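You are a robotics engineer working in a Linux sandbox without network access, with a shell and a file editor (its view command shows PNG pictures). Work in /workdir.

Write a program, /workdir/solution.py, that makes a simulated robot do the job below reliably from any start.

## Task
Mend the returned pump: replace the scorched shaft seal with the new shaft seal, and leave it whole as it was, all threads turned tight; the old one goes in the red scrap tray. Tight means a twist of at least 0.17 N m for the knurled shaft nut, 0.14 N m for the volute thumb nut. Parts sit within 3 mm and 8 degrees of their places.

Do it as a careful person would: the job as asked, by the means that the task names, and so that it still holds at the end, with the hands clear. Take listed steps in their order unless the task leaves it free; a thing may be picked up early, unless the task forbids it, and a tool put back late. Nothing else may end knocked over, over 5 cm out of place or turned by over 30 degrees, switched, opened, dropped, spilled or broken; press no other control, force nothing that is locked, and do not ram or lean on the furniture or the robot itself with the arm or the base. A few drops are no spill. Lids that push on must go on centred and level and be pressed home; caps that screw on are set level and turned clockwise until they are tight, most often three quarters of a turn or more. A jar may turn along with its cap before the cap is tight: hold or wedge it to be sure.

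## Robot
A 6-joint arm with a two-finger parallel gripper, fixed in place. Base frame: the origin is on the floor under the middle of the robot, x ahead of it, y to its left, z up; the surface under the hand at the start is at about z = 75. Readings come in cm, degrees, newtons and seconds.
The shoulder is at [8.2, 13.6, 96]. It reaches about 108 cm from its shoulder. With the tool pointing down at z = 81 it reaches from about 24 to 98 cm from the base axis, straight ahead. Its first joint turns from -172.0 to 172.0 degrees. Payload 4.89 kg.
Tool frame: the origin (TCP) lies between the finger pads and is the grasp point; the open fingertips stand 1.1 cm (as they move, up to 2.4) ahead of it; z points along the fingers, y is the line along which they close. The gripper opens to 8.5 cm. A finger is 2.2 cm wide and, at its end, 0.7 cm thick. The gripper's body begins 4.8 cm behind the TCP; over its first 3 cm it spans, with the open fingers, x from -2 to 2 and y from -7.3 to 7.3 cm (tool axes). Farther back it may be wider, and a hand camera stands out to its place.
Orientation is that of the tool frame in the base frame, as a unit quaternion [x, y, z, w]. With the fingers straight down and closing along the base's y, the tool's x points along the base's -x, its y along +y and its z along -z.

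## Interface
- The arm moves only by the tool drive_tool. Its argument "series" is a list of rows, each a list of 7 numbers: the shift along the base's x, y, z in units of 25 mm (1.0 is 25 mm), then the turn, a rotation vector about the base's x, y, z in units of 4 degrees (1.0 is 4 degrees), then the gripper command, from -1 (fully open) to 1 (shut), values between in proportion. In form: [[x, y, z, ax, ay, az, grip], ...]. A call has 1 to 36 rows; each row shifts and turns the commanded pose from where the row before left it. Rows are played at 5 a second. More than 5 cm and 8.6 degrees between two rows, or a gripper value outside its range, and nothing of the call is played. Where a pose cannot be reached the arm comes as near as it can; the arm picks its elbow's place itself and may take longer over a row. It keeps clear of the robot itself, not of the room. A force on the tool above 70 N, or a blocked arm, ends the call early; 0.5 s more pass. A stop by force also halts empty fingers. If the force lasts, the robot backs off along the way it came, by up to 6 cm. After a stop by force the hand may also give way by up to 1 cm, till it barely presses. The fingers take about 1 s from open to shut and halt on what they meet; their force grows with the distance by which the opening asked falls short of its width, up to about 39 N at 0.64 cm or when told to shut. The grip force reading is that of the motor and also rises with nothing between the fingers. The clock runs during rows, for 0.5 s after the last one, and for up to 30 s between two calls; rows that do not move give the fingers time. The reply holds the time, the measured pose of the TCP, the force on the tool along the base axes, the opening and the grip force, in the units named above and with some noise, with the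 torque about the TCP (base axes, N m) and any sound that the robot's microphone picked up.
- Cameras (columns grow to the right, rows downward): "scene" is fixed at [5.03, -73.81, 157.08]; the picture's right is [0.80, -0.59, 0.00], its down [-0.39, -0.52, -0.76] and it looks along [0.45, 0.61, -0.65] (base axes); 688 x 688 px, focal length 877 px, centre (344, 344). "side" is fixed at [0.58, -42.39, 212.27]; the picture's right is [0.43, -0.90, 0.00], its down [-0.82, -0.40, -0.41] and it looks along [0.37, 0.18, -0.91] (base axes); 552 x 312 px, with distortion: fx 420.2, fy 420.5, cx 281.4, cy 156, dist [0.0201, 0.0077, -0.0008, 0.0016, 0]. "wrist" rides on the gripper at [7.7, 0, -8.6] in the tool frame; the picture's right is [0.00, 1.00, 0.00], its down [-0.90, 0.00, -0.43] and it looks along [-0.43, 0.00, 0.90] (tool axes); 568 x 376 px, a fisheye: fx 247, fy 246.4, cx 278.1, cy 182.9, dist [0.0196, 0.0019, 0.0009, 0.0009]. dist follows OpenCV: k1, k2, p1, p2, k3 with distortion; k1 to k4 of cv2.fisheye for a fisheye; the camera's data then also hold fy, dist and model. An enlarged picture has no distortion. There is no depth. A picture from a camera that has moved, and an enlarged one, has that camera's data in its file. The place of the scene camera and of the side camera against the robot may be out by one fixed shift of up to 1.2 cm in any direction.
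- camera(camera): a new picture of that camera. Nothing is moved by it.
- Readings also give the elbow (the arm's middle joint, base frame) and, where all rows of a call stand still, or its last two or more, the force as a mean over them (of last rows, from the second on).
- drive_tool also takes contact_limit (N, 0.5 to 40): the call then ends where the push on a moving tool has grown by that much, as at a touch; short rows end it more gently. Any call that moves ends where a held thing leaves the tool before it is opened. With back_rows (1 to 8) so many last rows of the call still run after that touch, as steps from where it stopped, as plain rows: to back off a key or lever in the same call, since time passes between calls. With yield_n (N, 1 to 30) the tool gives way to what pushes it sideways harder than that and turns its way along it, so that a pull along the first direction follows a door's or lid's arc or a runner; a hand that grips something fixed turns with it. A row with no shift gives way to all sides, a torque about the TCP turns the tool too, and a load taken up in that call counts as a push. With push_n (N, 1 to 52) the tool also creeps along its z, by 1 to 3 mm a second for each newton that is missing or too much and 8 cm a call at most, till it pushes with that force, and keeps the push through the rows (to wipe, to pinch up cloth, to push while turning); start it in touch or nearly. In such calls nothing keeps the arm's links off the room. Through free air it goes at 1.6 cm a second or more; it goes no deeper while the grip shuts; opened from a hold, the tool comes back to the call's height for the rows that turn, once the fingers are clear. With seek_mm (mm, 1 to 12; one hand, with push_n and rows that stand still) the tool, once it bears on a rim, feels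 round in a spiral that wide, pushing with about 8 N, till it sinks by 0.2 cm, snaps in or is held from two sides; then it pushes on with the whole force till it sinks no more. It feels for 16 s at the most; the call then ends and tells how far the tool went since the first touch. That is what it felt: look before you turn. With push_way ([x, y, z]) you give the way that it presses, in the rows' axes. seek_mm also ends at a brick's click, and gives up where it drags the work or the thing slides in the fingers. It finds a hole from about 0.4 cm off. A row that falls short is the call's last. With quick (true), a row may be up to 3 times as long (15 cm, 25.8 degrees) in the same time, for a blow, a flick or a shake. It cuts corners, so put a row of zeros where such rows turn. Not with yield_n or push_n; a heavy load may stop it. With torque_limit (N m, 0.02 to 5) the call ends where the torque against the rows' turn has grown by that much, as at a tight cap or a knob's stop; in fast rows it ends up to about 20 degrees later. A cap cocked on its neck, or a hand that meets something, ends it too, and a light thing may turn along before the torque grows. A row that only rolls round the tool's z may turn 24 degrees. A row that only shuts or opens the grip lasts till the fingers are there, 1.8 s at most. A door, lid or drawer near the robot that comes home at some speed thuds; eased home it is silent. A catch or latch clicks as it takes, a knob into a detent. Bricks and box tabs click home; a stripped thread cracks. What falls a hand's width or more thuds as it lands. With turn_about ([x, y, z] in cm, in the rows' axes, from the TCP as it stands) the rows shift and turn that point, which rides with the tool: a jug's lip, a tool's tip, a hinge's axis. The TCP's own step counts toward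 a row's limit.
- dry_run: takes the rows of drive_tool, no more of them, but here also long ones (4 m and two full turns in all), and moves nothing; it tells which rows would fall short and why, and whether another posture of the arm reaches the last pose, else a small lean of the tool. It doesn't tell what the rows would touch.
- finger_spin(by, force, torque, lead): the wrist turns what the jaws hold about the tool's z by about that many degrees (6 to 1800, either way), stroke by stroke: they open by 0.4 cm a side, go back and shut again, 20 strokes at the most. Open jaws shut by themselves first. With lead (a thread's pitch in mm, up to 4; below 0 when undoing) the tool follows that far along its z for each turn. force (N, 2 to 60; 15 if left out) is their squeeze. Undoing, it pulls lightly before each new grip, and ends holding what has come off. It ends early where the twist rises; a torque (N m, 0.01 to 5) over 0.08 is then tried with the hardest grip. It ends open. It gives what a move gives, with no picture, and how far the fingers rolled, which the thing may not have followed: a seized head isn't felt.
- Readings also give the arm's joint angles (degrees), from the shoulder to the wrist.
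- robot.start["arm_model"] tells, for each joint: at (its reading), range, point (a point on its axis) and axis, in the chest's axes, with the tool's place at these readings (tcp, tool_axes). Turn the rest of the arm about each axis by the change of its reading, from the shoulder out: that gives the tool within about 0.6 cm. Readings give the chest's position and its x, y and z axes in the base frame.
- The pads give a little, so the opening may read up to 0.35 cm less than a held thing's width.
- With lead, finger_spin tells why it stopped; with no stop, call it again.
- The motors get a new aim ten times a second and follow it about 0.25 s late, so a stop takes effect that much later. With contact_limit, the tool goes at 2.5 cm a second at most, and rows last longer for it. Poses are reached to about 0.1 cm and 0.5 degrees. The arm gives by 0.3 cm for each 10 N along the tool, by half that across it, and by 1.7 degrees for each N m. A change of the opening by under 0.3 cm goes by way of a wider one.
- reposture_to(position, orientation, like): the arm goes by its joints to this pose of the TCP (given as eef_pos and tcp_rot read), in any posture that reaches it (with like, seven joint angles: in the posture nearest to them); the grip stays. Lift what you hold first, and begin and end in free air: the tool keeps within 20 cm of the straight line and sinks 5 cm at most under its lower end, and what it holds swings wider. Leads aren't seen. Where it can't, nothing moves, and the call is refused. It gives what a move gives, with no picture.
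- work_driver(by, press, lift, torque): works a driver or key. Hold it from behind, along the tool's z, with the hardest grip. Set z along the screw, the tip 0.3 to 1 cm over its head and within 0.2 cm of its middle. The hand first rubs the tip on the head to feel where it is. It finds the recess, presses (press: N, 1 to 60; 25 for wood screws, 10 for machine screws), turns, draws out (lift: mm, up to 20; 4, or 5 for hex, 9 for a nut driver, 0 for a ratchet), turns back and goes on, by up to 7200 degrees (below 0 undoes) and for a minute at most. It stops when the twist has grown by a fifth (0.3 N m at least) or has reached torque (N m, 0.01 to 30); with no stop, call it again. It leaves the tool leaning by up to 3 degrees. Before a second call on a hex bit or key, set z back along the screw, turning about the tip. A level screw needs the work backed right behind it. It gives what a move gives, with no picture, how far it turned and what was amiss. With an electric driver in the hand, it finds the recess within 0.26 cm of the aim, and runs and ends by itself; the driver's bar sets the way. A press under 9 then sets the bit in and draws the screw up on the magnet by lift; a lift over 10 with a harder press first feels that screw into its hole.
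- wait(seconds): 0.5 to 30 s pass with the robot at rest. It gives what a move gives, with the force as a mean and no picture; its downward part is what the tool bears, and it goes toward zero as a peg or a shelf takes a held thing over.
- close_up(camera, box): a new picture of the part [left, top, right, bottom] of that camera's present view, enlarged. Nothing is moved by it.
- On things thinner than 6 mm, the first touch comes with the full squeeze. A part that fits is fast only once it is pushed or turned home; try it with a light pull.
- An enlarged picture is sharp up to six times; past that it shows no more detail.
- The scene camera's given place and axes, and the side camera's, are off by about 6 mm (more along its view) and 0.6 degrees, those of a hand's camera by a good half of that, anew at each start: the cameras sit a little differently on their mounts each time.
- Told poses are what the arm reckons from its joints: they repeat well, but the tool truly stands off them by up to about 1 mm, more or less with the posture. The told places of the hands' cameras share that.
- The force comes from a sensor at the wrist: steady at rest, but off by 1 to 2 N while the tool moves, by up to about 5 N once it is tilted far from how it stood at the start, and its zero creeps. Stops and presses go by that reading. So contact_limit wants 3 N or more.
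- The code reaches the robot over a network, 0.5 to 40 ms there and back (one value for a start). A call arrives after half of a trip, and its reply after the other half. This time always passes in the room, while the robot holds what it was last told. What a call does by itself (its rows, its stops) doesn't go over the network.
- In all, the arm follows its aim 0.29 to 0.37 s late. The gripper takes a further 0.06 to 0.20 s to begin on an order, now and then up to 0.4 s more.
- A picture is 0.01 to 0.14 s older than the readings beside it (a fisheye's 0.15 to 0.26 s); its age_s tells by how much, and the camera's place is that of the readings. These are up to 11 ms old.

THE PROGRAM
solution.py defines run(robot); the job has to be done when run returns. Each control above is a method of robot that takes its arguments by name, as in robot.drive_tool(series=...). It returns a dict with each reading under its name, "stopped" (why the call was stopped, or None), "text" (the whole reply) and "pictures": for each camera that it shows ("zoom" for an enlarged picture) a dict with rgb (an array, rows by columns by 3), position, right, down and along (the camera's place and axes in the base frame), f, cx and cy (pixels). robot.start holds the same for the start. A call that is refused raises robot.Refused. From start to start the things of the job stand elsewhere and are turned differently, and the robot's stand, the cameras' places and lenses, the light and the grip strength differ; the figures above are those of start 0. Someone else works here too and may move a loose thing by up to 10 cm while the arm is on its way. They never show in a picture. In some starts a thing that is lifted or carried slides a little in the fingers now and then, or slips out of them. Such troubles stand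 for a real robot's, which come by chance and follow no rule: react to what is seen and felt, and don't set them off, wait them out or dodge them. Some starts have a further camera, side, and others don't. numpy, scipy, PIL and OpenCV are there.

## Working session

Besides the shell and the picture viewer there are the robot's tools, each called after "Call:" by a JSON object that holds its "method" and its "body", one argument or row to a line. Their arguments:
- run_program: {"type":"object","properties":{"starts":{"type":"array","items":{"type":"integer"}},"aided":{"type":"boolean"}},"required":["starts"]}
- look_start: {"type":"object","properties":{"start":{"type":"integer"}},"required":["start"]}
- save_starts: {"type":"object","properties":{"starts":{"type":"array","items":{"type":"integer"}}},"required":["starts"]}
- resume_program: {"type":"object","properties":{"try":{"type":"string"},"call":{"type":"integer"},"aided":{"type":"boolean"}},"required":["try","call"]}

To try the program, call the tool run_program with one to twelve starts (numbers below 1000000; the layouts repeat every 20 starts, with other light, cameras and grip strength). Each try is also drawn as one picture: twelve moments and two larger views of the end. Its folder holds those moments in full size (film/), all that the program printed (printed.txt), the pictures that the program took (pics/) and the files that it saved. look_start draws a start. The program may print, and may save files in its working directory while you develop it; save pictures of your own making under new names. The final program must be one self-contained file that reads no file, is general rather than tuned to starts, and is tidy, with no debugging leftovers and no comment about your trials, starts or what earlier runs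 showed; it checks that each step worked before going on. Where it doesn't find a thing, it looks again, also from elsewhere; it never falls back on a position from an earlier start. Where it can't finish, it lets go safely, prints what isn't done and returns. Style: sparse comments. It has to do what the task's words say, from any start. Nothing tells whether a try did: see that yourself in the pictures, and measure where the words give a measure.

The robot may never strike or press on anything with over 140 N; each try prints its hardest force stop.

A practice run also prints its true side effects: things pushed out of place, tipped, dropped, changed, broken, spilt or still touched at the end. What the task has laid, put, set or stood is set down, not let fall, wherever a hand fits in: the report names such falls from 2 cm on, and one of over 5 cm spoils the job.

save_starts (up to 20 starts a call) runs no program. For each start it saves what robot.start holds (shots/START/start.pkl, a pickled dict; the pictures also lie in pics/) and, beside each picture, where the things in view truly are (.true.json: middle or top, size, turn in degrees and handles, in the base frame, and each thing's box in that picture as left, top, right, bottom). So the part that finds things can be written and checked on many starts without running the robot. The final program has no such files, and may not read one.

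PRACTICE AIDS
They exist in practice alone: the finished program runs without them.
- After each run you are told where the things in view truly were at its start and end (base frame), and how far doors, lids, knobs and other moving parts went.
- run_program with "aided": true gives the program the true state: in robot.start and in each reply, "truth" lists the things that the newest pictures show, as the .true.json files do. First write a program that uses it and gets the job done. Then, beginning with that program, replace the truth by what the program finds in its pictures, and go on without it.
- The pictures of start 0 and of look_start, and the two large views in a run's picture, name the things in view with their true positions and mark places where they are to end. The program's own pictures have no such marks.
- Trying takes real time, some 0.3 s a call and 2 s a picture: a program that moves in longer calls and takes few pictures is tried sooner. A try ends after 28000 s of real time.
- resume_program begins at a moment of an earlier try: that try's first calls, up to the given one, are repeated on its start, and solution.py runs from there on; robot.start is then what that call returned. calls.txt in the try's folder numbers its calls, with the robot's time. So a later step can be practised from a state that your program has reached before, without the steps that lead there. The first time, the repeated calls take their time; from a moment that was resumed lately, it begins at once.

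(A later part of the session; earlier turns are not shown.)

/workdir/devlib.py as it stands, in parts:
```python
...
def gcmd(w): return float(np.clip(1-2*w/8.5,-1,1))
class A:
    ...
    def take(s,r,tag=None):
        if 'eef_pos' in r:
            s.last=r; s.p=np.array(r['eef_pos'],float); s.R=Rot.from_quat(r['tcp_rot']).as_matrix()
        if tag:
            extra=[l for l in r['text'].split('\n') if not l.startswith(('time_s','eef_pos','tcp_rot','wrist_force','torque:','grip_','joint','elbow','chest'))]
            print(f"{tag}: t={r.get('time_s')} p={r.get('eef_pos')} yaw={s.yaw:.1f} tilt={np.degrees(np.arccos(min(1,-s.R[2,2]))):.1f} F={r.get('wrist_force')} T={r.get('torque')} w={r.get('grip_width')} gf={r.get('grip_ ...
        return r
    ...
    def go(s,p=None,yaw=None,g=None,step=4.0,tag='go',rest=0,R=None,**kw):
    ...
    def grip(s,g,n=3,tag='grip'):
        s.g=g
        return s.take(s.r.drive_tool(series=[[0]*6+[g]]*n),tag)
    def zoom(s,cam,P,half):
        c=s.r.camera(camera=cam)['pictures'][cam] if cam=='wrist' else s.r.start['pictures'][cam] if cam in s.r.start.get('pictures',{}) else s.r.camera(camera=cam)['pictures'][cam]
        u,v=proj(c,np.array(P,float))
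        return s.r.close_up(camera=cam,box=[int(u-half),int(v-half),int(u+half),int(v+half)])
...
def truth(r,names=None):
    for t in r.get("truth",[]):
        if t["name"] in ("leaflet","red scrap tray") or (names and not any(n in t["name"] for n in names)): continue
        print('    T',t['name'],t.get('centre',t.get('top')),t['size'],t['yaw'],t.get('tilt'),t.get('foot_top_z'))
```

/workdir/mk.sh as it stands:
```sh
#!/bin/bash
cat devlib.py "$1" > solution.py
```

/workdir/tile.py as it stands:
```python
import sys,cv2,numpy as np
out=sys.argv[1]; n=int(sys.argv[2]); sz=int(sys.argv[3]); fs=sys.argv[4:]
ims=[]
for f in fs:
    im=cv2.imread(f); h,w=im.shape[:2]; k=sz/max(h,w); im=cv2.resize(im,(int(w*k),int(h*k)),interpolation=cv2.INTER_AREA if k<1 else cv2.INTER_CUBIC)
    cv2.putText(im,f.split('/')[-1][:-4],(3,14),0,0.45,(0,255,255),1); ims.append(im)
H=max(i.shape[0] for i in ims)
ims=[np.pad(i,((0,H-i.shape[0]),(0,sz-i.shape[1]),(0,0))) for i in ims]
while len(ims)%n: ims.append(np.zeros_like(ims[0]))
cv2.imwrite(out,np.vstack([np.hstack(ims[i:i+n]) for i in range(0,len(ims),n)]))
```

```bash
cd /workdir; cat runs/005_start0/printed.txt | cut -c1-260; python3 tile.py t.png 4 470 runs/005_start0/pics/*_zoom.png
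```

```text
go: t=209.0 p=[46.99, -17.63, 101.37] yaw=-70.9 tilt=0.1 F=[0.5, 0.1, -0.6] T=[-0.02, 0.09, -0.01] w=2.2 gf=38.5 stop=None []
    T volute thumb nut [47.0, -17.6, 98.9] [2.2, 2.2, 1.7] -71.0 1 [98.1, 99.8]
    T volute thumb nut [47.0, -28.4, 95.8] [2.2, 2.2, 1.7] -90.0 0 [95.0, 96.7]
go: t=211.7 p=[46.98, -17.61, 103.37] yaw=-134.8 tilt=0.1 F=[0.0, -0.1, -0.7] T=[0.0, 0.02, -0.01] w=2.2 gf=39.4 stop=None []
go: t=212.8 p=[46.99, -17.61, 105.98] yaw=-134.8 tilt=0.2 F=[0.0, 0.0, -0.8] T=[0.0, 0.02, -0.02] w=2.2 gf=38.8 stop=None []
go: t=214.8 p=[37.98, 2.98, 105.96] yaw=180.0 tilt=0.3 F=[0.2, -0.1, -0.7] T=[0.02, 0.05, -0.01] w=2.2 gf=38.8 stop=None []
go: t=216.9 p=[37.98, 3.06, 79.77] yaw=-180.0 tilt=0.3 F=[0.2, 0.0, -0.2] T=[0.0, 0.04, 0.0] w=2.2 gf=38.8 stop=None []
go: t=219.0 p=[38.01, 2.98, 78.28] yaw=-180.0 tilt=0.4 F=[0.6, 0.2, 1.2] T=[-0.02, 0.06, 0.0] w=2.2 gf=38.1 stop=stopped in row 8: the force on the tool changed by as much as was asked; the commanded pose now lies on the row's line, as far along as the tool go
grip: t=220.8 p=[38.01, 2.98, 78.28] yaw=-180.0 tilt=0.4 F=[0.3, 0.3, -0.2] T=[-0.07, 0.06, -0.02] w=3.64 gf=0.1 stop=None ['mean force: [0.42, 0.06, -0.13]']
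go: t=221.9 p=[38.01, 2.97, 83.23] yaw=180.0 tilt=0.4 F=[0.3, -0.3, -0.1] T=[0.04, 0.05, -0.01] w=3.64 gf=0.0 stop=None []
    T new shaft seal [47.2, -5.1, 75.9] [2.6, 2.6, 1.8] -42.0 0 [75.0, 76.8]
    T pump volute [45.9, -23.0, 94.1] [12.8, 9.3, 6.2] -90.0 0 [91.0, 97.2]
    T knurled shaft nut [47.0, -23.0, 95.4] [2.4, 2.4, 1.7] -90.0 0 [94.6, 96.3]
    T volute thumb nut [38.1, 3.0, 75.8] [2.2, 2.2, 1.7] 179.0 0 [75.0, 76.7]
    T volute thumb nut [47.0, -28.4, 95.8] [2.2, 2.2, 1.7] -90.0 0 [95.0, 96.7]
go: t=224.0 p=[38.05, 3.03, 105.93] yaw=180.0 tilt=0.5 F=[-0.1, 0.0, -0.2] T=[-0.01, 0.0, -0.02] w=3.64 gf=0.1 stop=None []
go: t=226.5 p=[46.88, -28.42, 106.01] yaw=-179.9 tilt=0.2 F=[0.4, 0.0, -0.2] T=[-0.05, 0.08, 0.0] w=3.44 gf=0.1 stop=None []
go: t=227.7 p=[47.01, -28.38, 102.03] yaw=179.7 tilt=0.5 F=[0.2, 0.1, 0.1] T=[-0.02, 0.03, 0.0] w=3.44 gf=0.1 stop=None []
go: t=230.2 p=[47.03, -28.4, 97.85] yaw=-179.9 tilt=0.1 F=[0.9, -0.2, -0.1] T=[0.01, 0.13, 0.01] w=3.44 gf=0.0 stop=None []
spin: t=295.3 p=[47.02, -28.42, 98.19] yaw=-80.0 tilt=0.7 F=[0.5, -0.2, 0.0] T=[0.01, 0.08, -0.02] w=3.28 gf=0.1 stop=None ['mean force: [0.68, -0.08, 0.1]', 'fingers rolled: -820.0', 'strokes: 6']
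spin: t=358.1 p=[47.02, -28.39, 98.44] yaw=-79.8 tilt=0.4 F=[0.3, 0.0, 0.3] T=[0.0, 0.06, -0.01] w=3.28 gf=0.0 stop=None ['mean force: [0.26, -0.01, 0.11]', 'fingers rolled: -720.0', 'strokes: 5']
spin: t=419.1 p=[46.99, -28.37, 99.16] yaw=-80.3 tilt=0.5 F=[0.2, -0.1, -0.5] T=[0.01, 0.05, -0.01] w=2.2 gf=39.3 stop=it has come off its thread and is still held ['fingers rolled: -720.0', 'strokes: 5', 'stopped: it has come off its thread and is still held'
go: t=421.0 p=[46.98, -28.33, 101.18] yaw=-80.3 tilt=0.2 F=[0.6, -0.3, 0.1] T=[0.05, 0.1, -0.01] w=3.4 gf=0.0 stop=None []
go: t=422.3 p=[46.98, -28.32, 106.0] yaw=-80.3 tilt=0.3 F=[0.3, -0.2, 0.3] T=[0.03, 0.07, 0.0] w=3.4 gf=0.1 stop=None []
go: t=425.7 p=[37.99, 9.97, 105.95] yaw=180.0 tilt=0.0 F=[0.4, -0.3, -0.2] T=[0.05, 0.06, 0.0] w=3.36 gf=0.0 stop=None []
go: t=427.8 p=[37.95, 9.99, 79.74] yaw=-180.0 tilt=0.3 F=[0.5, 0.3, 0.1] T=[-0.05, 0.09, -0.01] w=3.36 gf=0.1 stop=None []
go: t=430.2 p=[38.09, 9.98, 77.59] yaw=180.0 tilt=0.1 F=[-0.1, 0.0, 0.2] T=[0.0, 0.01, -0.01] w=3.36 gf=0.2 stop=None []
grip: t=431.5 p=[38.09, 9.98, 77.59] yaw=180.0 tilt=0.2 F=[0.2, 0.0, 0.2] T=[0.0, 0.05, 0.0] w=3.6 gf=0.1 stop=None ['mean force: [0.17, 0.04, 0.18]']
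go: t=432.7 p=[37.98, 10.04, 83.14] yaw=180.0 tilt=0.2 F=[0.7, 0.0, -0.2] T=[-0.02, 0.12, -0.01] w=3.6 gf=0.0 stop=None []
    T new shaft seal [47.2, -5.1, 75.9] [2.6, 2.6, 1.8] -42.0 0 [75.0, 76.8]
    T pump volute [45.9, -23.0, 94.1] [12.8, 9.3, 6.2] -90.0 0 [91.0, 97.2]
    T knurled shaft nut [47.0, -23.0, 95.4] [2.4, 2.4, 1.7] -90.0 0 [94.6, 96.3]
    T volute thumb nut [38.1, 3.0, 75.8] [2.2, 2.2, 1.7] 179.0 0 [75.0, 76.7]
    T volute thumb nut [47.0, -28.4, 96.4] [2.2, 2.2, 1.7] 9.0 0 [95.6, 97.3]
go: t=434.7 p=[38.01, 9.93, 105.96] yaw=180.0 tilt=0.2 F=[-0.3, 0.1, -0.5] T=[-0.02, -0.01, -0.02] w=3.6 gf=0.1 stop=None []
go: t=437.3 p=[47.0, -23.04, 106.04] yaw=180.0 tilt=0.3 F=[0.1, -0.1, -0.1] T=[-0.01, 0.02, -0.02] w=6.0 gf=0.0 stop=None []
    T new shaft seal [47.2, -5.1, 75.9] [2.6, 2.6, 1.8] -42.0 0 [75.0, 76.8]
    T pump volute [45.9, -23.0, 94.1] [12.8, 9.3, 6.2] -90.0 0 [91.0, 97.2]
    T knurled shaft nut [47.0, -23.0, 95.4] [2.4, 2.4, 1.7] -90.0 0 [94.6, 96.3]
    T volute thumb nut [38.1, 3.0, 75.8] [2.2, 2.2, 1.7] 179.0 0 [75.0, 76.7]
    T volute thumb nut [47.0, -28.4, 96.4] [2.2, 2.2, 1.7] 9.0 0 [95.6, 97.3]
go: t=441.6 p=[46.97, -22.95, 97.58] yaw=180.0 tilt=0.5 F=[0.6, 0.0, 0.3] T=[-0.01, 0.1, -0.02] w=6.0 gf=0.0 stop=None []
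grip: t=443.5 p=[47.02, -23.0, 97.6] yaw=180.0 tilt=0.5 F=[0.3, 0.0, 0.2] T=[0.01, 0.06, 0.0] w=4.4 gf=37.6 stop=None ['mean force: [0.41, -0.06, 0.18]']
    T new shaft seal [47.2, -5.1, 75.9] [2.6, 2.6, 1.8] -42.0 0 [75.0, 76.8]
    T open impeller [47.0, -23.0, 93.7] [5.6, 5.6, 1.8] -90.0 0 [92.8, 94.6]
    T pump volute [45.9, -23.0, 94.1] [12.8, 9.3, 6.2] -90.0 0 [91.0, 97.2]
    T knurled shaft nut [47.0, -23.0, 95.4] [2.4, 2.4, 1.7] -90.0 0 [94.6, 96.3]
    T volute thumb nut [38.1, 3.0, 75.8] [2.2, 2.2, 1.7] 179.0 0 [75.0, 76.7]
    T volute thumb nut [47.0, -28.4, 96.4] [2.2, 2.2, 1.7] 9.0 0 [95.6, 97.3]
go: t=445.2 p=[46.99, -22.99, 98.35] yaw=-180.0 tilt=0.4 F=[0.1, -0.2, -0.9] T=[0.03, 0.02, -0.02] w=4.4 gf=37.2 stop=stopped in row 5: the force on the tool changed by as much as was asked; the commanded pose now lies on the row's line, as far along as the to
    T new shaft seal [47.2, -5.1, 75.9] [2.6, 2.6, 1.8] -42.0 0 [75.0, 76.8]
    T pump volute [45.9, -22.9, 94.7] [12.8, 9.3, 6.2] -90.0 1 [91.5, 98.0]
    T knurled shaft nut [47.0, -23.0, 95.4] [2.4, 2.4, 1.7] -90.0 0 [94.6, 96.3]
    T volute thumb nut [38.1, 3.0, 75.8] [2.2, 2.2, 1.7] 179.0 0 [75.0, 76.7]
    T volute thumb nut [47.0, -28.4, 96.4] [2.2, 2.2, 1.7] 9.0 0 [95.6, 97.3]
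```

View /workdir/t.png

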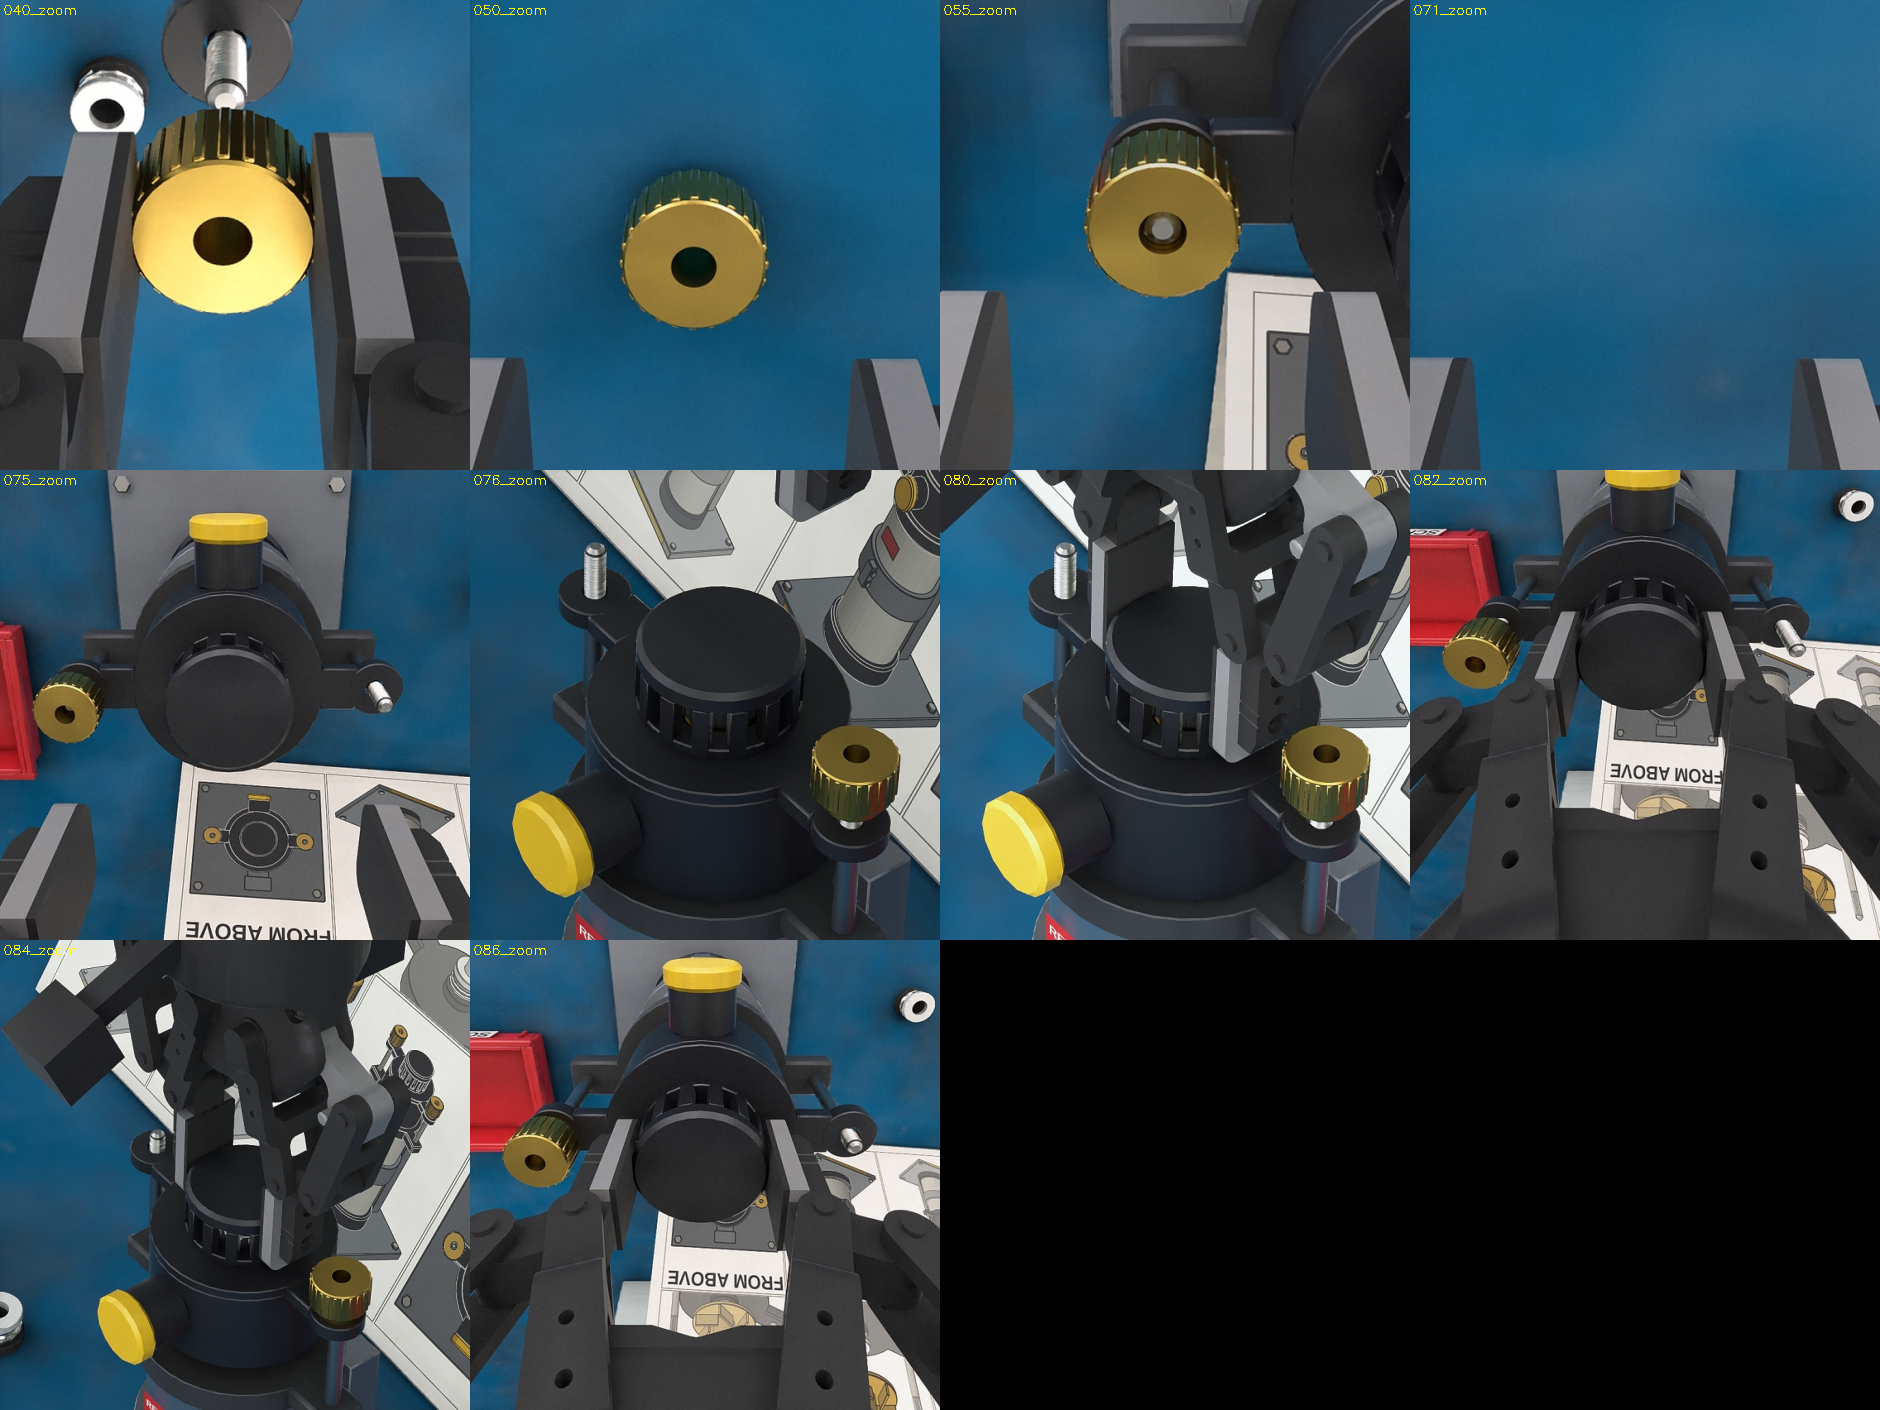

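```bash
cd /workdir; grep spin runs/005_start0/calls.txt; cat >> devlib.py <<'E'
def unscrew(a,pitch):
    for i in range(6):
        r=a.take(a.r.finger_spin(by=-1800,lead=-pitch),'spin')
        if r['stopped']: break
    a.g=1
def park(a,xy,z,w,yaw=180,names=None,half=48):
    a.go([a.p[0],a.p[1],106],step=2,tag=None)
    a.go([*xy,106],yaw,tag=None)
    a.go([*xy,z+1.5],yaw,tag=None)
    a.go([*xy,z-0.8],yaw,step=0.3,contact_limit=4,tag='setdown')
    a.grip(gcmd(w),tag=None)
    a.go([*xy,z+5],yaw,tag=None)
    r=a.zoom('wrist',[*xy,z-1.5],half); truth(r,names)
    a.go([*xy,106],yaw,tag=None)
def scene(a,box=[320,340,440,460],names=None):
    r=a.r.close_up(camera='scene',box=box)
    if names: truth(r,names)
E
sed -i 's/ stop={r\[.stopped.\]} {extra}")/ {[e[:90] for e in extra]}")/' devlib.py
cat > e4.py <<'E'
def run(robot):
    a=A(robot,1)
    P=np.array([47,-23,97.2])
    a.go(a.p+[0,0,2],step=1)
    a.go(a.p+[0,0,2],-135,step=1)
    park(a,(38,10),78.2,3.6,names=['thumb'])
    a.go([47,-23,106],180,gcmd(6),tag=None)
    a.go([47,-23,97.7],180,step=1,contact_limit=5)
    a.grip(1)
    a.go([47,-23,104],180,step=0.5,contact_limit=15,rest=3)
    scene(a,[300,290,460,460],['volute'])
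    r=a.zoom('wrist',a.p-[0,0,2],120)
    a.go([47,-23,108],180)
    a.go([48,22,108],180)
    park(a,(48,22),81.7,6,names=['pump vol'],half=100)
    a.go([47,-23,106],180,gcmd(3.6),tag=None)
    r=a.zoom('wrist',P-[0,0,2],90); truth(r,['shaft','imp'])
    scene(a)
    a.go([47,-23,97.4],180,step=1,contact_limit=5)
    scene(a)
    r=a.zoom('wrist',P-[0,0,1],60)
    unscrew(a,1.25)
    scene(a,names=['shaft','imp'])
    a.go(a.p+[0,0,2],step=1)
    r=a.zoom('wrist',a.p-[0,0,2],48); truth(r,['shaft','imp'])
    a.go(a.p+[0,0,2],-135,step=1)
    park(a,(47,6),78.1,3.8,names=['knurled'])
    a.go([47,-23,104],180,gcmd(7),tag=None)
    r=a.zoom('wrist',P-[0,0,3],60); truth(r,['shaft','imp'])
    scene(a)
E
./mk.sh e4.py
```

```text
21 41.0 s finger_spin
23 76.4 s finger_spin
25 111.5 s finger_spin
26 175.2 s finger_spin
28 207.8 s finger_spin
47 295.3 s finger_spin
48 358.1 s finger_spin
49 419.1 s finger_spin
```

Call:
{"method": "resume_program", "body": {
  "try": "005_start0",
  "call": 49,
  "aided": true
}}

```text
start 0: the program ran to its end; ended at 682 s after 58 calls; force stops 0; side effects: none; picture: runs/006_start0/film.png
truly, at the start (base frame, cm): new shaft seal middle [47.2, -5.1, 75.9], turned -42.0 degrees; pump volute middle [45.9, -23.0, 94.1], turned -90.0 degrees; knurled shaft nut middle [47.0, -23.0, 95.4], turned -90.0 degrees; volute thumb nut middle [47.0, -17.6, 95.8], turned -90.0 degrees; volute thumb nut middle [47.0, -28.4, 95.8], turned -90.0 degrees; red scrap tray top [55.0, -44.0, 75.4], turned -90.0 degrees
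truly, at the end (base frame, cm): new shaft seal middle [47.2, -5.1, 75.9], turned -42.0 degrees; open impeller middle [47.0, -23.0, 93.7], turned -90.0 degrees; pump volute middle [46.8, 22.0, 78.1], turned -90.0 degrees; knurled shaft nut middle [47.1, 6.0, 75.8], turned -89.0 degrees; volute thumb nut middle [38.1, 3.0, 75.8], turned 179.0 degrees; volute thumb nut middle [37.9, 10.0, 75.8], turned -90.0 degrees; scorched shaft seal middle [47.0, -23.0, 91.9], turned -90.0 degrees; red scrap tray top [55.0, -44.0, 75.4], turned -90.0 degrees; leaflet middle [71.4, -6.4, 88.3], turned -95.0 degrees; red scrap tray middle [55.0, -44.0, 76.7], turned -90.0 degrees
, 22.02, 81.79] yaw=179.8 tilt=0.3 F=[0.5, -0.2, 0.3] T=[0.07, 0.11, 0.0] w=4.4 gf=38.1 ['stopped in row 7: the force on the tool changed by as much as was asked; the commanded pos']
    T pump volute [46.8, 22.0, 78.1] [12.8, 9.3, 6.2] -90.0 0 [75.0, 81.2]
    T new shaft seal [47.2, -5.1, 75.9] [2.6, 2.6, 1.8] -42.0 0 [75.0, 76.8]
    T open impeller [47.0, -23.0, 93.7] [5.6, 5.6, 1.8] -90.0 0 [92.8, 94.6]
    T knurled shaft nut [47.0, -23.0, 95.4] [2.4, 2.4, 1.7] -90.0 0 [94.6, 96.3]
go: t=470.6 p=[46.99, -23.05, 97.39] yaw=179.8 tilt=0.3 F=[0.3, -0.2, 0.3] T=[0.02, 0.06, -0.01] w=3.6 gf=0.0 []
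spin: t=539.3 p=[46.99, -23.01, 97.77] yaw=-70.4 tilt=0.3 F=[-0.1, -0.1, -0.5] T=[0.0, 0.02, -0.01] w=3.56 gf=0.1 ['mean force: [0.0, 0.03, -0.56]', 'fingers rolled: -830.0', 'strokes: 6']
spin: t=602.7 p=[47.02, -23.06, 98.11] yaw=-70.6 tilt=1.0 F=[0.6, 0.0, 0.0] T=[-0.01, 0.12, -0.02] w=3.56 gf=0.1 ['mean force: [0.57, -0.04, -0.06]', 'fingers rolled: -720.0', 'strokes: 5']
spin: t=663.3 p=[47.04, -23.07, 98.83] yaw=-70.6 tilt=0.7 F=[0.1, -0.1, -0.3] T=[-0.01, 0.05, -0.02] w=2.4 gf=38.7 ['fingers rolled: -720.0', 'strokes: 5', 'stopped: it has come off its thread and is still held']
    T new shaft seal [47.2, -5.1, 75.9] [2.6, 2.6, 1.8] -42.0 0 [75.0, 76.8]
    T open impeller [47.0, -23.0, 93.7] [5.6, 5.6, 1.8] -90.0 0 [92.8, 94.6]
    T knurled shaft nut [47.0, -23.0, 96.7] [2.4, 2.4, 1.7] 21.0 2 [95.8, 97.6]
    T scorched shaft seal [47.0, -23.0, 91.9] [2.6, 2.6, 1.8] -90.0 0 [91.0, 92.8]
go: t=664.5 p=[47.0, -23.05, 100.86] yaw=-70.6 tilt=0.3 F=[0.5, 0.2, -0.3] T=[-0.04, 0.1, 0.0] w=2.4 gf=38.3 []
    T new shaft seal [47.2, -5.1, 75.9] [2.6, 2.6, 1.8] -42.0 0 [75.0, 76.8]
    T open impeller [47.0, -23.0, 93.7] [5.6, 5.6, 1.8] -90.0 0 [92.8, 94.6]
    T knurled shaft nut [47.0, -23.0, 98.7] [2.4, 2.4, 1.7] 21.0 1 [97.8, 99.6]
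go: t=667.2 p=[47.02, -23.1, 102.81] yaw=-134.8 tilt=0.2 F=[0.2, -0.1, -0.5] T=[-0.03, 0.06, -0.02] w=2.4 gf=38.9 []
setdown: t=674.9 p=[47.08, 5.98, 77.97] yaw=-179.7 tilt=0.5 F=[1.0, 0.6, 1.1] T=[-0.06, 0.14, -0.01] w=2.4 gf=39.1 ['stopped in row 8: the force on the tool changed by as much as was asked; the commanded pos']
    T knurled shaft nut [47.1, 6.0, 75.8] [2.4, 2.4, 1.7] -89.0 0 [75.0, 76.7]
    T new shaft seal [47.2, -5.1, 75.9] [2.6, 2.6, 1.8] -42.0 0 [75.0, 76.8]
    T open impeller [47.0, -23.0, 93.7] [5.6, 5.6, 1.8] -90.0 0 [92.8, 94.6]
    T knurled shaft nut [47.1, 6.0, 75.8] [2.4, 2.4, 1.7] -89.0 0 [75.0, 76.7]
```

```bash
cd /workdir; cat runs/006_start0/printed.txt | cut -c1-260 | head -24; python3 tile.py t.png 4 470 runs/006_start0/pics/*_zoom.png
```

```text
go: t=420.2 p=[46.97, -28.35, 101.17] yaw=-80.3 tilt=0.2 F=[0.2, -0.2, 0.0] T=[0.04, 0.05, 0.0] w=2.2 gf=38.5 []
go: t=422.4 p=[46.97, -28.31, 103.18] yaw=-135.0 tilt=0.1 F=[0.5, -0.3, -0.4] T=[0.03, 0.1, -0.01] w=2.2 gf=38.3 []
setdown: t=430.6 p=[38.02, 9.98, 78.04] yaw=-179.9 tilt=0.2 F=[0.4, 0.3, 1.0] T=[-0.03, 0.02, -0.01] w=2.2 gf=38.5 ['stopped in row 8: the force on the tool changed by as much as was asked; the commanded pos']
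    T volute thumb nut [38.1, 3.0, 75.8] [2.2, 2.2, 1.7] 179.0 0 [75.0, 76.7]
    T volute thumb nut [37.9, 10.0, 75.8] [2.2, 2.2, 1.7] -90.0 0 [75.0, 76.7]
go: t=442.2 p=[47.03, -22.96, 97.75] yaw=-179.9 tilt=0.0 F=[0.0, -0.1, 0.2] T=[0.01, 0.04, -0.01] w=5.96 gf=0.0 []
grip: t=443.9 p=[47.03, -22.97, 97.76] yaw=179.8 tilt=0.0 F=[0.4, -0.2, 0.4] T=[0.02, 0.07, 0.0] w=4.4 gf=37.9 ['mean force: [0.3, -0.13, 0.16]']
go: t=447.9 p=[47.03, -22.95, 103.93] yaw=179.8 tilt=0.0 F=[0.4, -0.3, -0.6] T=[0.02, 0.07, -0.03] w=4.4 gf=37.7 ['mean force: [0.23, -0.02, -0.85]']
    T pump volute [45.8, -22.9, 100.3] [12.8, 9.3, 6.2] -90.0 0 [97.2, 103.4]
    T volute thumb nut [38.1, 3.0, 75.8] [2.2, 2.2, 1.7] 179.0 0 [75.0, 76.7]
    T volute thumb nut [37.9, 10.0, 75.8] [2.2, 2.2, 1.7] -90.0 0 [75.0, 76.7]
go: t=449.2 p=[47.02, -22.95, 108.0] yaw=-179.7 tilt=0.0 F=[0.2, -0.3, -0.9] T=[0.02, 0.07, -0.02] w=4.4 gf=38.6 []
go: t=452.3 p=[48.0, 22.03, 108.05] yaw=-179.7 tilt=0.0 F=[0.3, -0.5, -0.9] T=[0.07, 0.04, -0.02] w=4.4 gf=38.2 []
setdown: t=458.3 p=[48.0, 22.02, 81.79] yaw=179.8 tilt=0.3 F=[0.5, -0.2, 0.3] T=[0.07, 0.11, 0.0] w=4.4 gf=38.1 ['stopped in row 7: the force on the tool changed by as much as was asked; the commanded pos']
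    T pump volute [46.8, 22.0, 78.1] [12.8, 9.3, 6.2] -90.0 0 [75.0, 81.2]
    T new shaft seal [47.2, -5.1, 75.9] [2.6, 2.6, 1.8] -42.0 0 [75.0, 76.8]
    T open impeller [47.0, -23.0, 93.7] [5.6, 5.6, 1.8] -90.0 0 [92.8, 94.6]
    T knurled shaft nut [47.0, -23.0, 95.4] [2.4, 2.4, 1.7] -90.0 0 [94.6, 96.3]
go: t=470.6 p=[46.99, -23.05, 97.39] yaw=179.8 tilt=0.3 F=[0.3, -0.2, 0.3] T=[0.02, 0.06, -0.01] w=3.6 gf=0.0 []
spin: t=539.3 p=[46.99, -23.01, 97.77] yaw=-70.4 tilt=0.3 F=[-0.1, -0.1, -0.5] T=[0.0, 0.02, -0.01] w=3.56 gf=0.1 ['mean force: [0.0, 0.03, -0.56]', 'fingers rolled: -830.0', 'strokes: 6']
spin: t=602.7 p=[47.02, -23.06, 98.11] yaw=-70.6 tilt=1.0 F=[0.6, 0.0, 0.0] T=[-0.01, 0.12, -0.02] w=3.56 gf=0.1 ['mean force: [0.57, -0.04, -0.06]', 'fingers rolled: -720.0', 'strokes: 5']
spin: t=663.3 p=[47.04, -23.07, 98.83] yaw=-70.6 tilt=0.7 F=[0.1, -0.1, -0.3] T=[-0.01, 0.05, -0.02] w=2.4 gf=38.7 ['fingers rolled: -720.0', 'strokes: 5', 'stopped: it has come off its thread and is still held']
    T new shaft seal [47.2, -5.1, 75.9] [2.6, 2.6, 1.8] -42.0 0 [75.0, 76.8]
    T open impeller [47.0, -23.0, 93.7] [5.6, 5.6, 1.8] -90.0 0 [92.8, 94.6]
```

View /workdir/t.png

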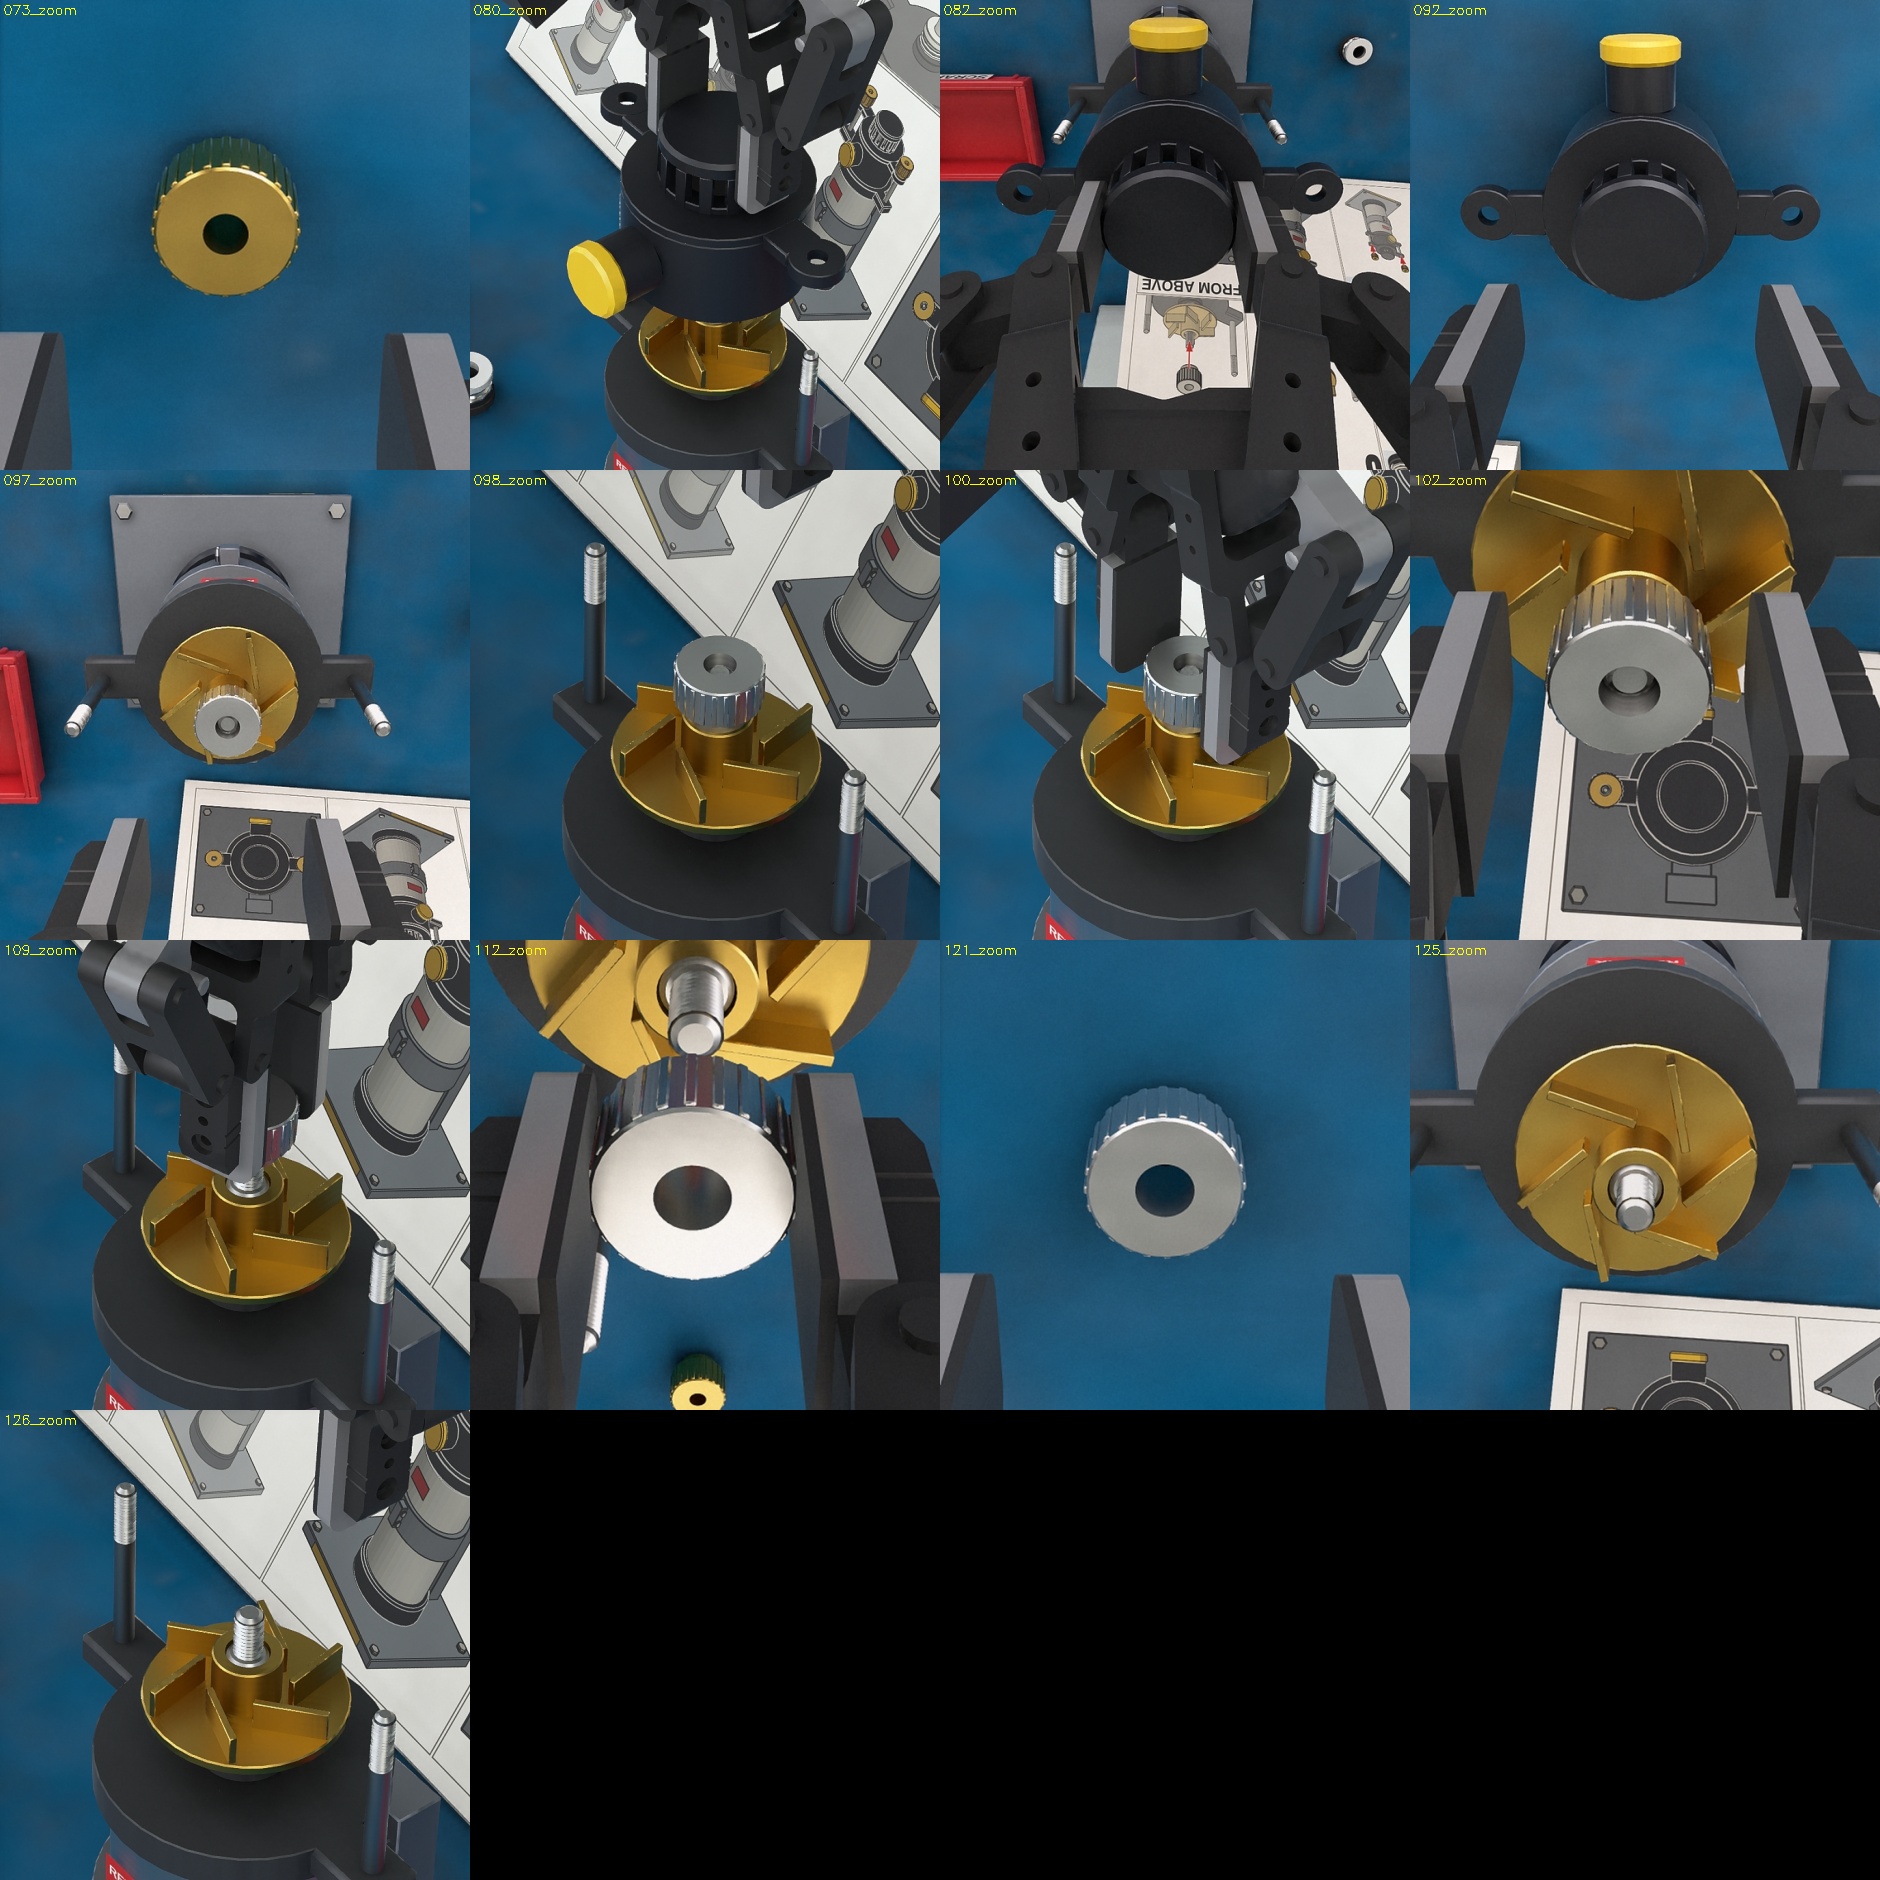

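```bash
cd /workdir; tail -1 runs/006_start0/calls.txt; cat > e5.py <<'E'
def run(robot):
    a=A(robot,gcmd(2.8))
    P=np.array([47,-23,97.2])
    a.go([47,-23,98],180,tag=None)
    a.go([47,-23,95.5],180,step=0.2,contact_limit=4,tag='vanes')
    scene(a)
    a.go([47,-23,a.p[2]+0.2],180)
    a.grip(1)
    r=a.zoom('wrist',P-[0,0,3],80)
    a.go(a.p+[0,0,4],180,step=0.5,contact_limit=15,rest=3)
    r=a.zoom('wrist',a.p-[0,0,2],80); truth(r,['imp','scor'])
    scene(a)
    park(a,(38,18),78.5,3.2,names=['imp'],half=60)
    a.go([47,-23,102],180,gcmd(4),tag=None)
    r=a.zoom('wrist',[47,-23,93],80); truth(r,['scor'])
    scene(a)
    a.go([47,-23,93.6],180,step=1,contact_limit=5)
    a.grip(1)
    scene(a)
    a.go(a.p+[0,0,6],180,step=0.5,contact_limit=25,rest=3)
    r=a.zoom('wrist',a.p-[0,0,2],48); truth(r,['scor'])
    park(a,(55,-44),78.0,3.8,names=['scor'])
    a.go([47,-23,106],180,tag=None)
    r=a.zoom('wrist',[47,-23,94],80)
    scene(a)
    a.go([47.2,-5.1,106],180,gcmd(4),tag=None)
    a.go([47.2,-5.1,83],180,gcmd(4),tag=None)
    r=a.zoom('wrist',[47.2,-5.1,76.8],48)
    a.go([47.2,-5.1,77.6],180,step=1,contact_limit=5)
    a.grip(1)
    a.go([47.2,-5.1,106],180)
    a.go([47,-23,106],180,tag=None)
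    a.go([47,-23,99.5],180)
    r=a.zoom('wrist',a.p-[0,0,2],48); truth(r,['new'])
    scene(a)
    a.go([47,-23,93.2],180,step=0.3,contact_limit=8)
    scene(a,names=['new'])
E
./mk.sh e5.py
```

```text
107 682.4 s close_up
```

Call:
{"method": "resume_program", "body": {
  "try": "006_start0",
  "call": 107,
  "aided": true
}}

```text
start 0: the program ran to its end; ended at 558 s after 57 calls; force stops 2, the hardest at 70 N; side effects: sr seal is still touched; picture: runs/007_start0/film.png
truly, at the start (base frame, cm): new shaft seal middle [47.2, -5.1, 75.9], turned -42.0 degrees; pump volute middle [45.9, -23.0, 94.1], turned -90.0 degrees; knurled shaft nut middle [47.0, -23.0, 95.4], turned -90.0 degrees; volute thumb nut middle [47.0, -17.6, 95.8], turned -90.0 degrees; volute thumb nut middle [47.0, -28.4, 95.8], turned -90.0 degrees; red scrap tray top [55.0, -44.0, 75.4], turned -90.0 degrees
truly, at the end (base frame, cm): new shaft seal middle [47.1, -23.0, 98.1], turned -42.0 degrees; open impeller middle [47.0, -23.0, 93.7], turned -90.0 degrees; pump volute middle [45.9, -23.1, 94.1], turned -90.0 degrees; knurled shaft nut middle [47.0, -23.0, 95.4], turned -90.0 degrees; volute thumb nut middle [38.1, 3.0, 75.8], turned 179.0 degrees; volute thumb nut middle [48.6, -43.7, 76.1], turned 168.0 degrees; red scrap tray top [55.0, -44.0, 75.4], turned -90.0 degrees; red scrap tray middle [55.0, -44.0, 76.7], turned -90.0 degrees; leaflet middle [71.4, -6.4, 88.3], turned -95.0 degrees
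1.9 p=[47.04, -23.05, 99.75] yaw=-179.7 tilt=0.2 F=[0.0, 0.0, -0.2] T=[0.0, 0.03, -0.01] w=0.0 gf=27.5 ['mean force: [0.05, -0.05, -0.18]', 'stops so far: 2, the hardest at 70 N']
go: t=505.0 p=[47.04, -23.03, 103.72] yaw=-179.5 tilt=0.4 F=[0.5, 0.1, -0.1] T=[-0.02, 0.1, -0.03] w=0.0 gf=27.5 ['mean force: [0.33, 0.26, -0.22]', 'stops so far: 2, the hardest at 70 N']
setdown: t=513.8 p=[38.01, 17.96, 77.71] yaw=179.9 tilt=0.1 F=[0.3, 0.1, -0.3] T=[-0.03, 0.07, -0.02] w=0.0 gf=27.8 ['stops so far: 2, the hardest at 70 N']
go: t=524.1 p=[47.05, -23.01, 99.41] yaw=179.9 tilt=0.1 F=[0.1, 0.4, 1.2] T=[-0.03, 0.0, -0.01] w=4.0 gf=0.2 ['stops so far: 2, the hardest at 70 N', 'stopped in row 4: the force on the tool changed by as much as was asked; the commanded pos']
grip: t=526.2 p=[47.06, -23.0, 99.61] yaw=179.9 tilt=0.0 F=[-0.3, 0.6, 4.8] T=[-0.01, 0.05, 0.02] w=0.0 gf=28.5 ['mean force: [-0.2, 0.4, 4.4]', 'stops so far: 2, the hardest at 70 N']
go: t=527.4 p=[47.04, -22.99, 99.86] yaw=179.9 tilt=0.2 F=[0.1, -0.1, 0.0] T=[-0.02, 0.02, -0.01] w=0.0 gf=30.4 ['stops so far: 2, the hardest at 70 N', 'stopped in row 3: the held thing left the tool; the commanded pose is now the measured one']
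setdown: t=535.5 p=[55.01, -44.0, 77.79] yaw=179.9 tilt=0.4 F=[0.3, -0.3, 0.5] T=[-0.02, 0.03, -0.02] w=0.0 gf=30.7 ['stops so far: 2, the hardest at 70 N', 'stopped in row 8: the force on the tool changed by as much as was asked; the commanded pos']
go: t=549.5 p=[47.19, -5.03, 77.6] yaw=-179.8 tilt=0.3 F=[0.2, 0.1, -0.1] T=[-0.04, 0.03, -0.02] w=4.0 gf=0.0 ['stops so far: 2, the hardest at 70 N']
grip: t=551.5 p=[47.19, -5.02, 77.61] yaw=-179.8 tilt=0.3 F=[-0.1, 0.2, 0.4] T=[-0.04, 0.07, -0.02] w=2.6 gf=39.3 ['mean force: [0.03, -0.05, 0.45]', 'stops so far: 2, the hardest at 70 N']
go: t=553.8 p=[47.16, -5.13, 105.92] yaw=179.9 tilt=0.0 F=[0.2, -0.2, -0.6] T=[0.01, 0.05, -0.01] w=2.6 gf=38.3 ['stops so far: 2, the hardest at 70 N']
go: t=556.7 p=[47.05, -22.99, 99.82] yaw=179.9 tilt=0.0 F=[0.6, 1.9, 7.4] T=[0.01, 0.15, -0.02] w=2.6 gf=39.4 ['stops so far: 2, the hardest at 70 N']
    T new shaft seal [47.1, -23.0, 98.1] [2.6, 2.6, 1.8] -42.0 0 [97.2, 99.0]
go: t=558.1 p=[47.06, -23.0, 99.82] yaw=179.9 tilt=0.0 F=[0.3, -0.1, 1.5] T=[-0.01, 0.05, -0.01] w=2.6 gf=38.4 ['stops so far: 2, the hardest at 70 N', 'stopped in row 3: the force on the tool changed by as much as was asked; the commanded pos']
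    T new shaft seal [47.1, -23.0, 98.1] [2.6, 2.6, 1.8] -42.0 0 [97.2, 99.0]
```

```bash
cd /workdir; cat runs/007_start0/printed.txt | cut -c1-200 | head -8; python3 tile.py t.png 5 380 runs/007_start0/pics/*_zoom.png
```

```text
vanes: t=499.1 p=[47.48, -24.98, 99.57] yaw=175.5 tilt=0.3 F=[0.1, -0.2, 0.2] T=[0.03, 0.02, -0.01] w=2.84 gf=0.2 ['stops so far: 2, the hardest at 70 N', 'stopped in row 3: the force on the tool chan
go: t=500.2 p=[47.03, -23.06, 99.74] yaw=-179.7 tilt=0.3 F=[-0.1, 0.1, -0.1] T=[-0.01, 0.03, -0.01] w=2.84 gf=0.1 ['stops so far: 2, the hardest at 70 N']
grip: t=501.9 p=[47.04, -23.05, 99.75] yaw=-179.7 tilt=0.2 F=[0.0, 0.0, -0.2] T=[0.0, 0.03, -0.01] w=0.0 gf=27.5 ['mean force: [0.05, -0.05, -0.18]', 'stops so far: 2, the hardest at 70 N']
go: t=505.0 p=[47.04, -23.03, 103.72] yaw=-179.5 tilt=0.4 F=[0.5, 0.1, -0.1] T=[-0.02, 0.1, -0.03] w=0.0 gf=27.5 ['mean force: [0.33, 0.26, -0.22]', 'stops so far: 2, the hardest at 70 N']
setdown: t=513.8 p=[38.01, 17.96, 77.71] yaw=179.9 tilt=0.1 F=[0.3, 0.1, -0.3] T=[-0.03, 0.07, -0.02] w=0.0 gf=27.8 ['stops so far: 2, the hardest at 70 N']
go: t=524.1 p=[47.05, -23.01, 99.41] yaw=179.9 tilt=0.1 F=[0.1, 0.4, 1.2] T=[-0.03, 0.0, -0.01] w=4.0 gf=0.2 ['stops so far: 2, the hardest at 70 N', 'stopped in row 4: the force on the tool changed b
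grip: t=526.2 p=[47.06, -23.0, 99.61] yaw=179.9 tilt=0.0 F=[-0.3, 0.6, 4.8] T=[-0.01, 0.05, 0.02] w=0.0 gf=28.5 ['mean force: [-0.2, 0.4, 4.4]', 'stops so far: 2, the hardest at 70 N']
go: t=527.4 p=[47.04, -22.99, 99.86] yaw=179.9 tilt=0.2 F=[0.1, -0.1, 0.0] T=[-0.02, 0.02, -0.01] w=0.0 gf=30.4 ['stops so far: 2, the hardest at 70 N', 'stopped in row 3: the held thing left the tool
```

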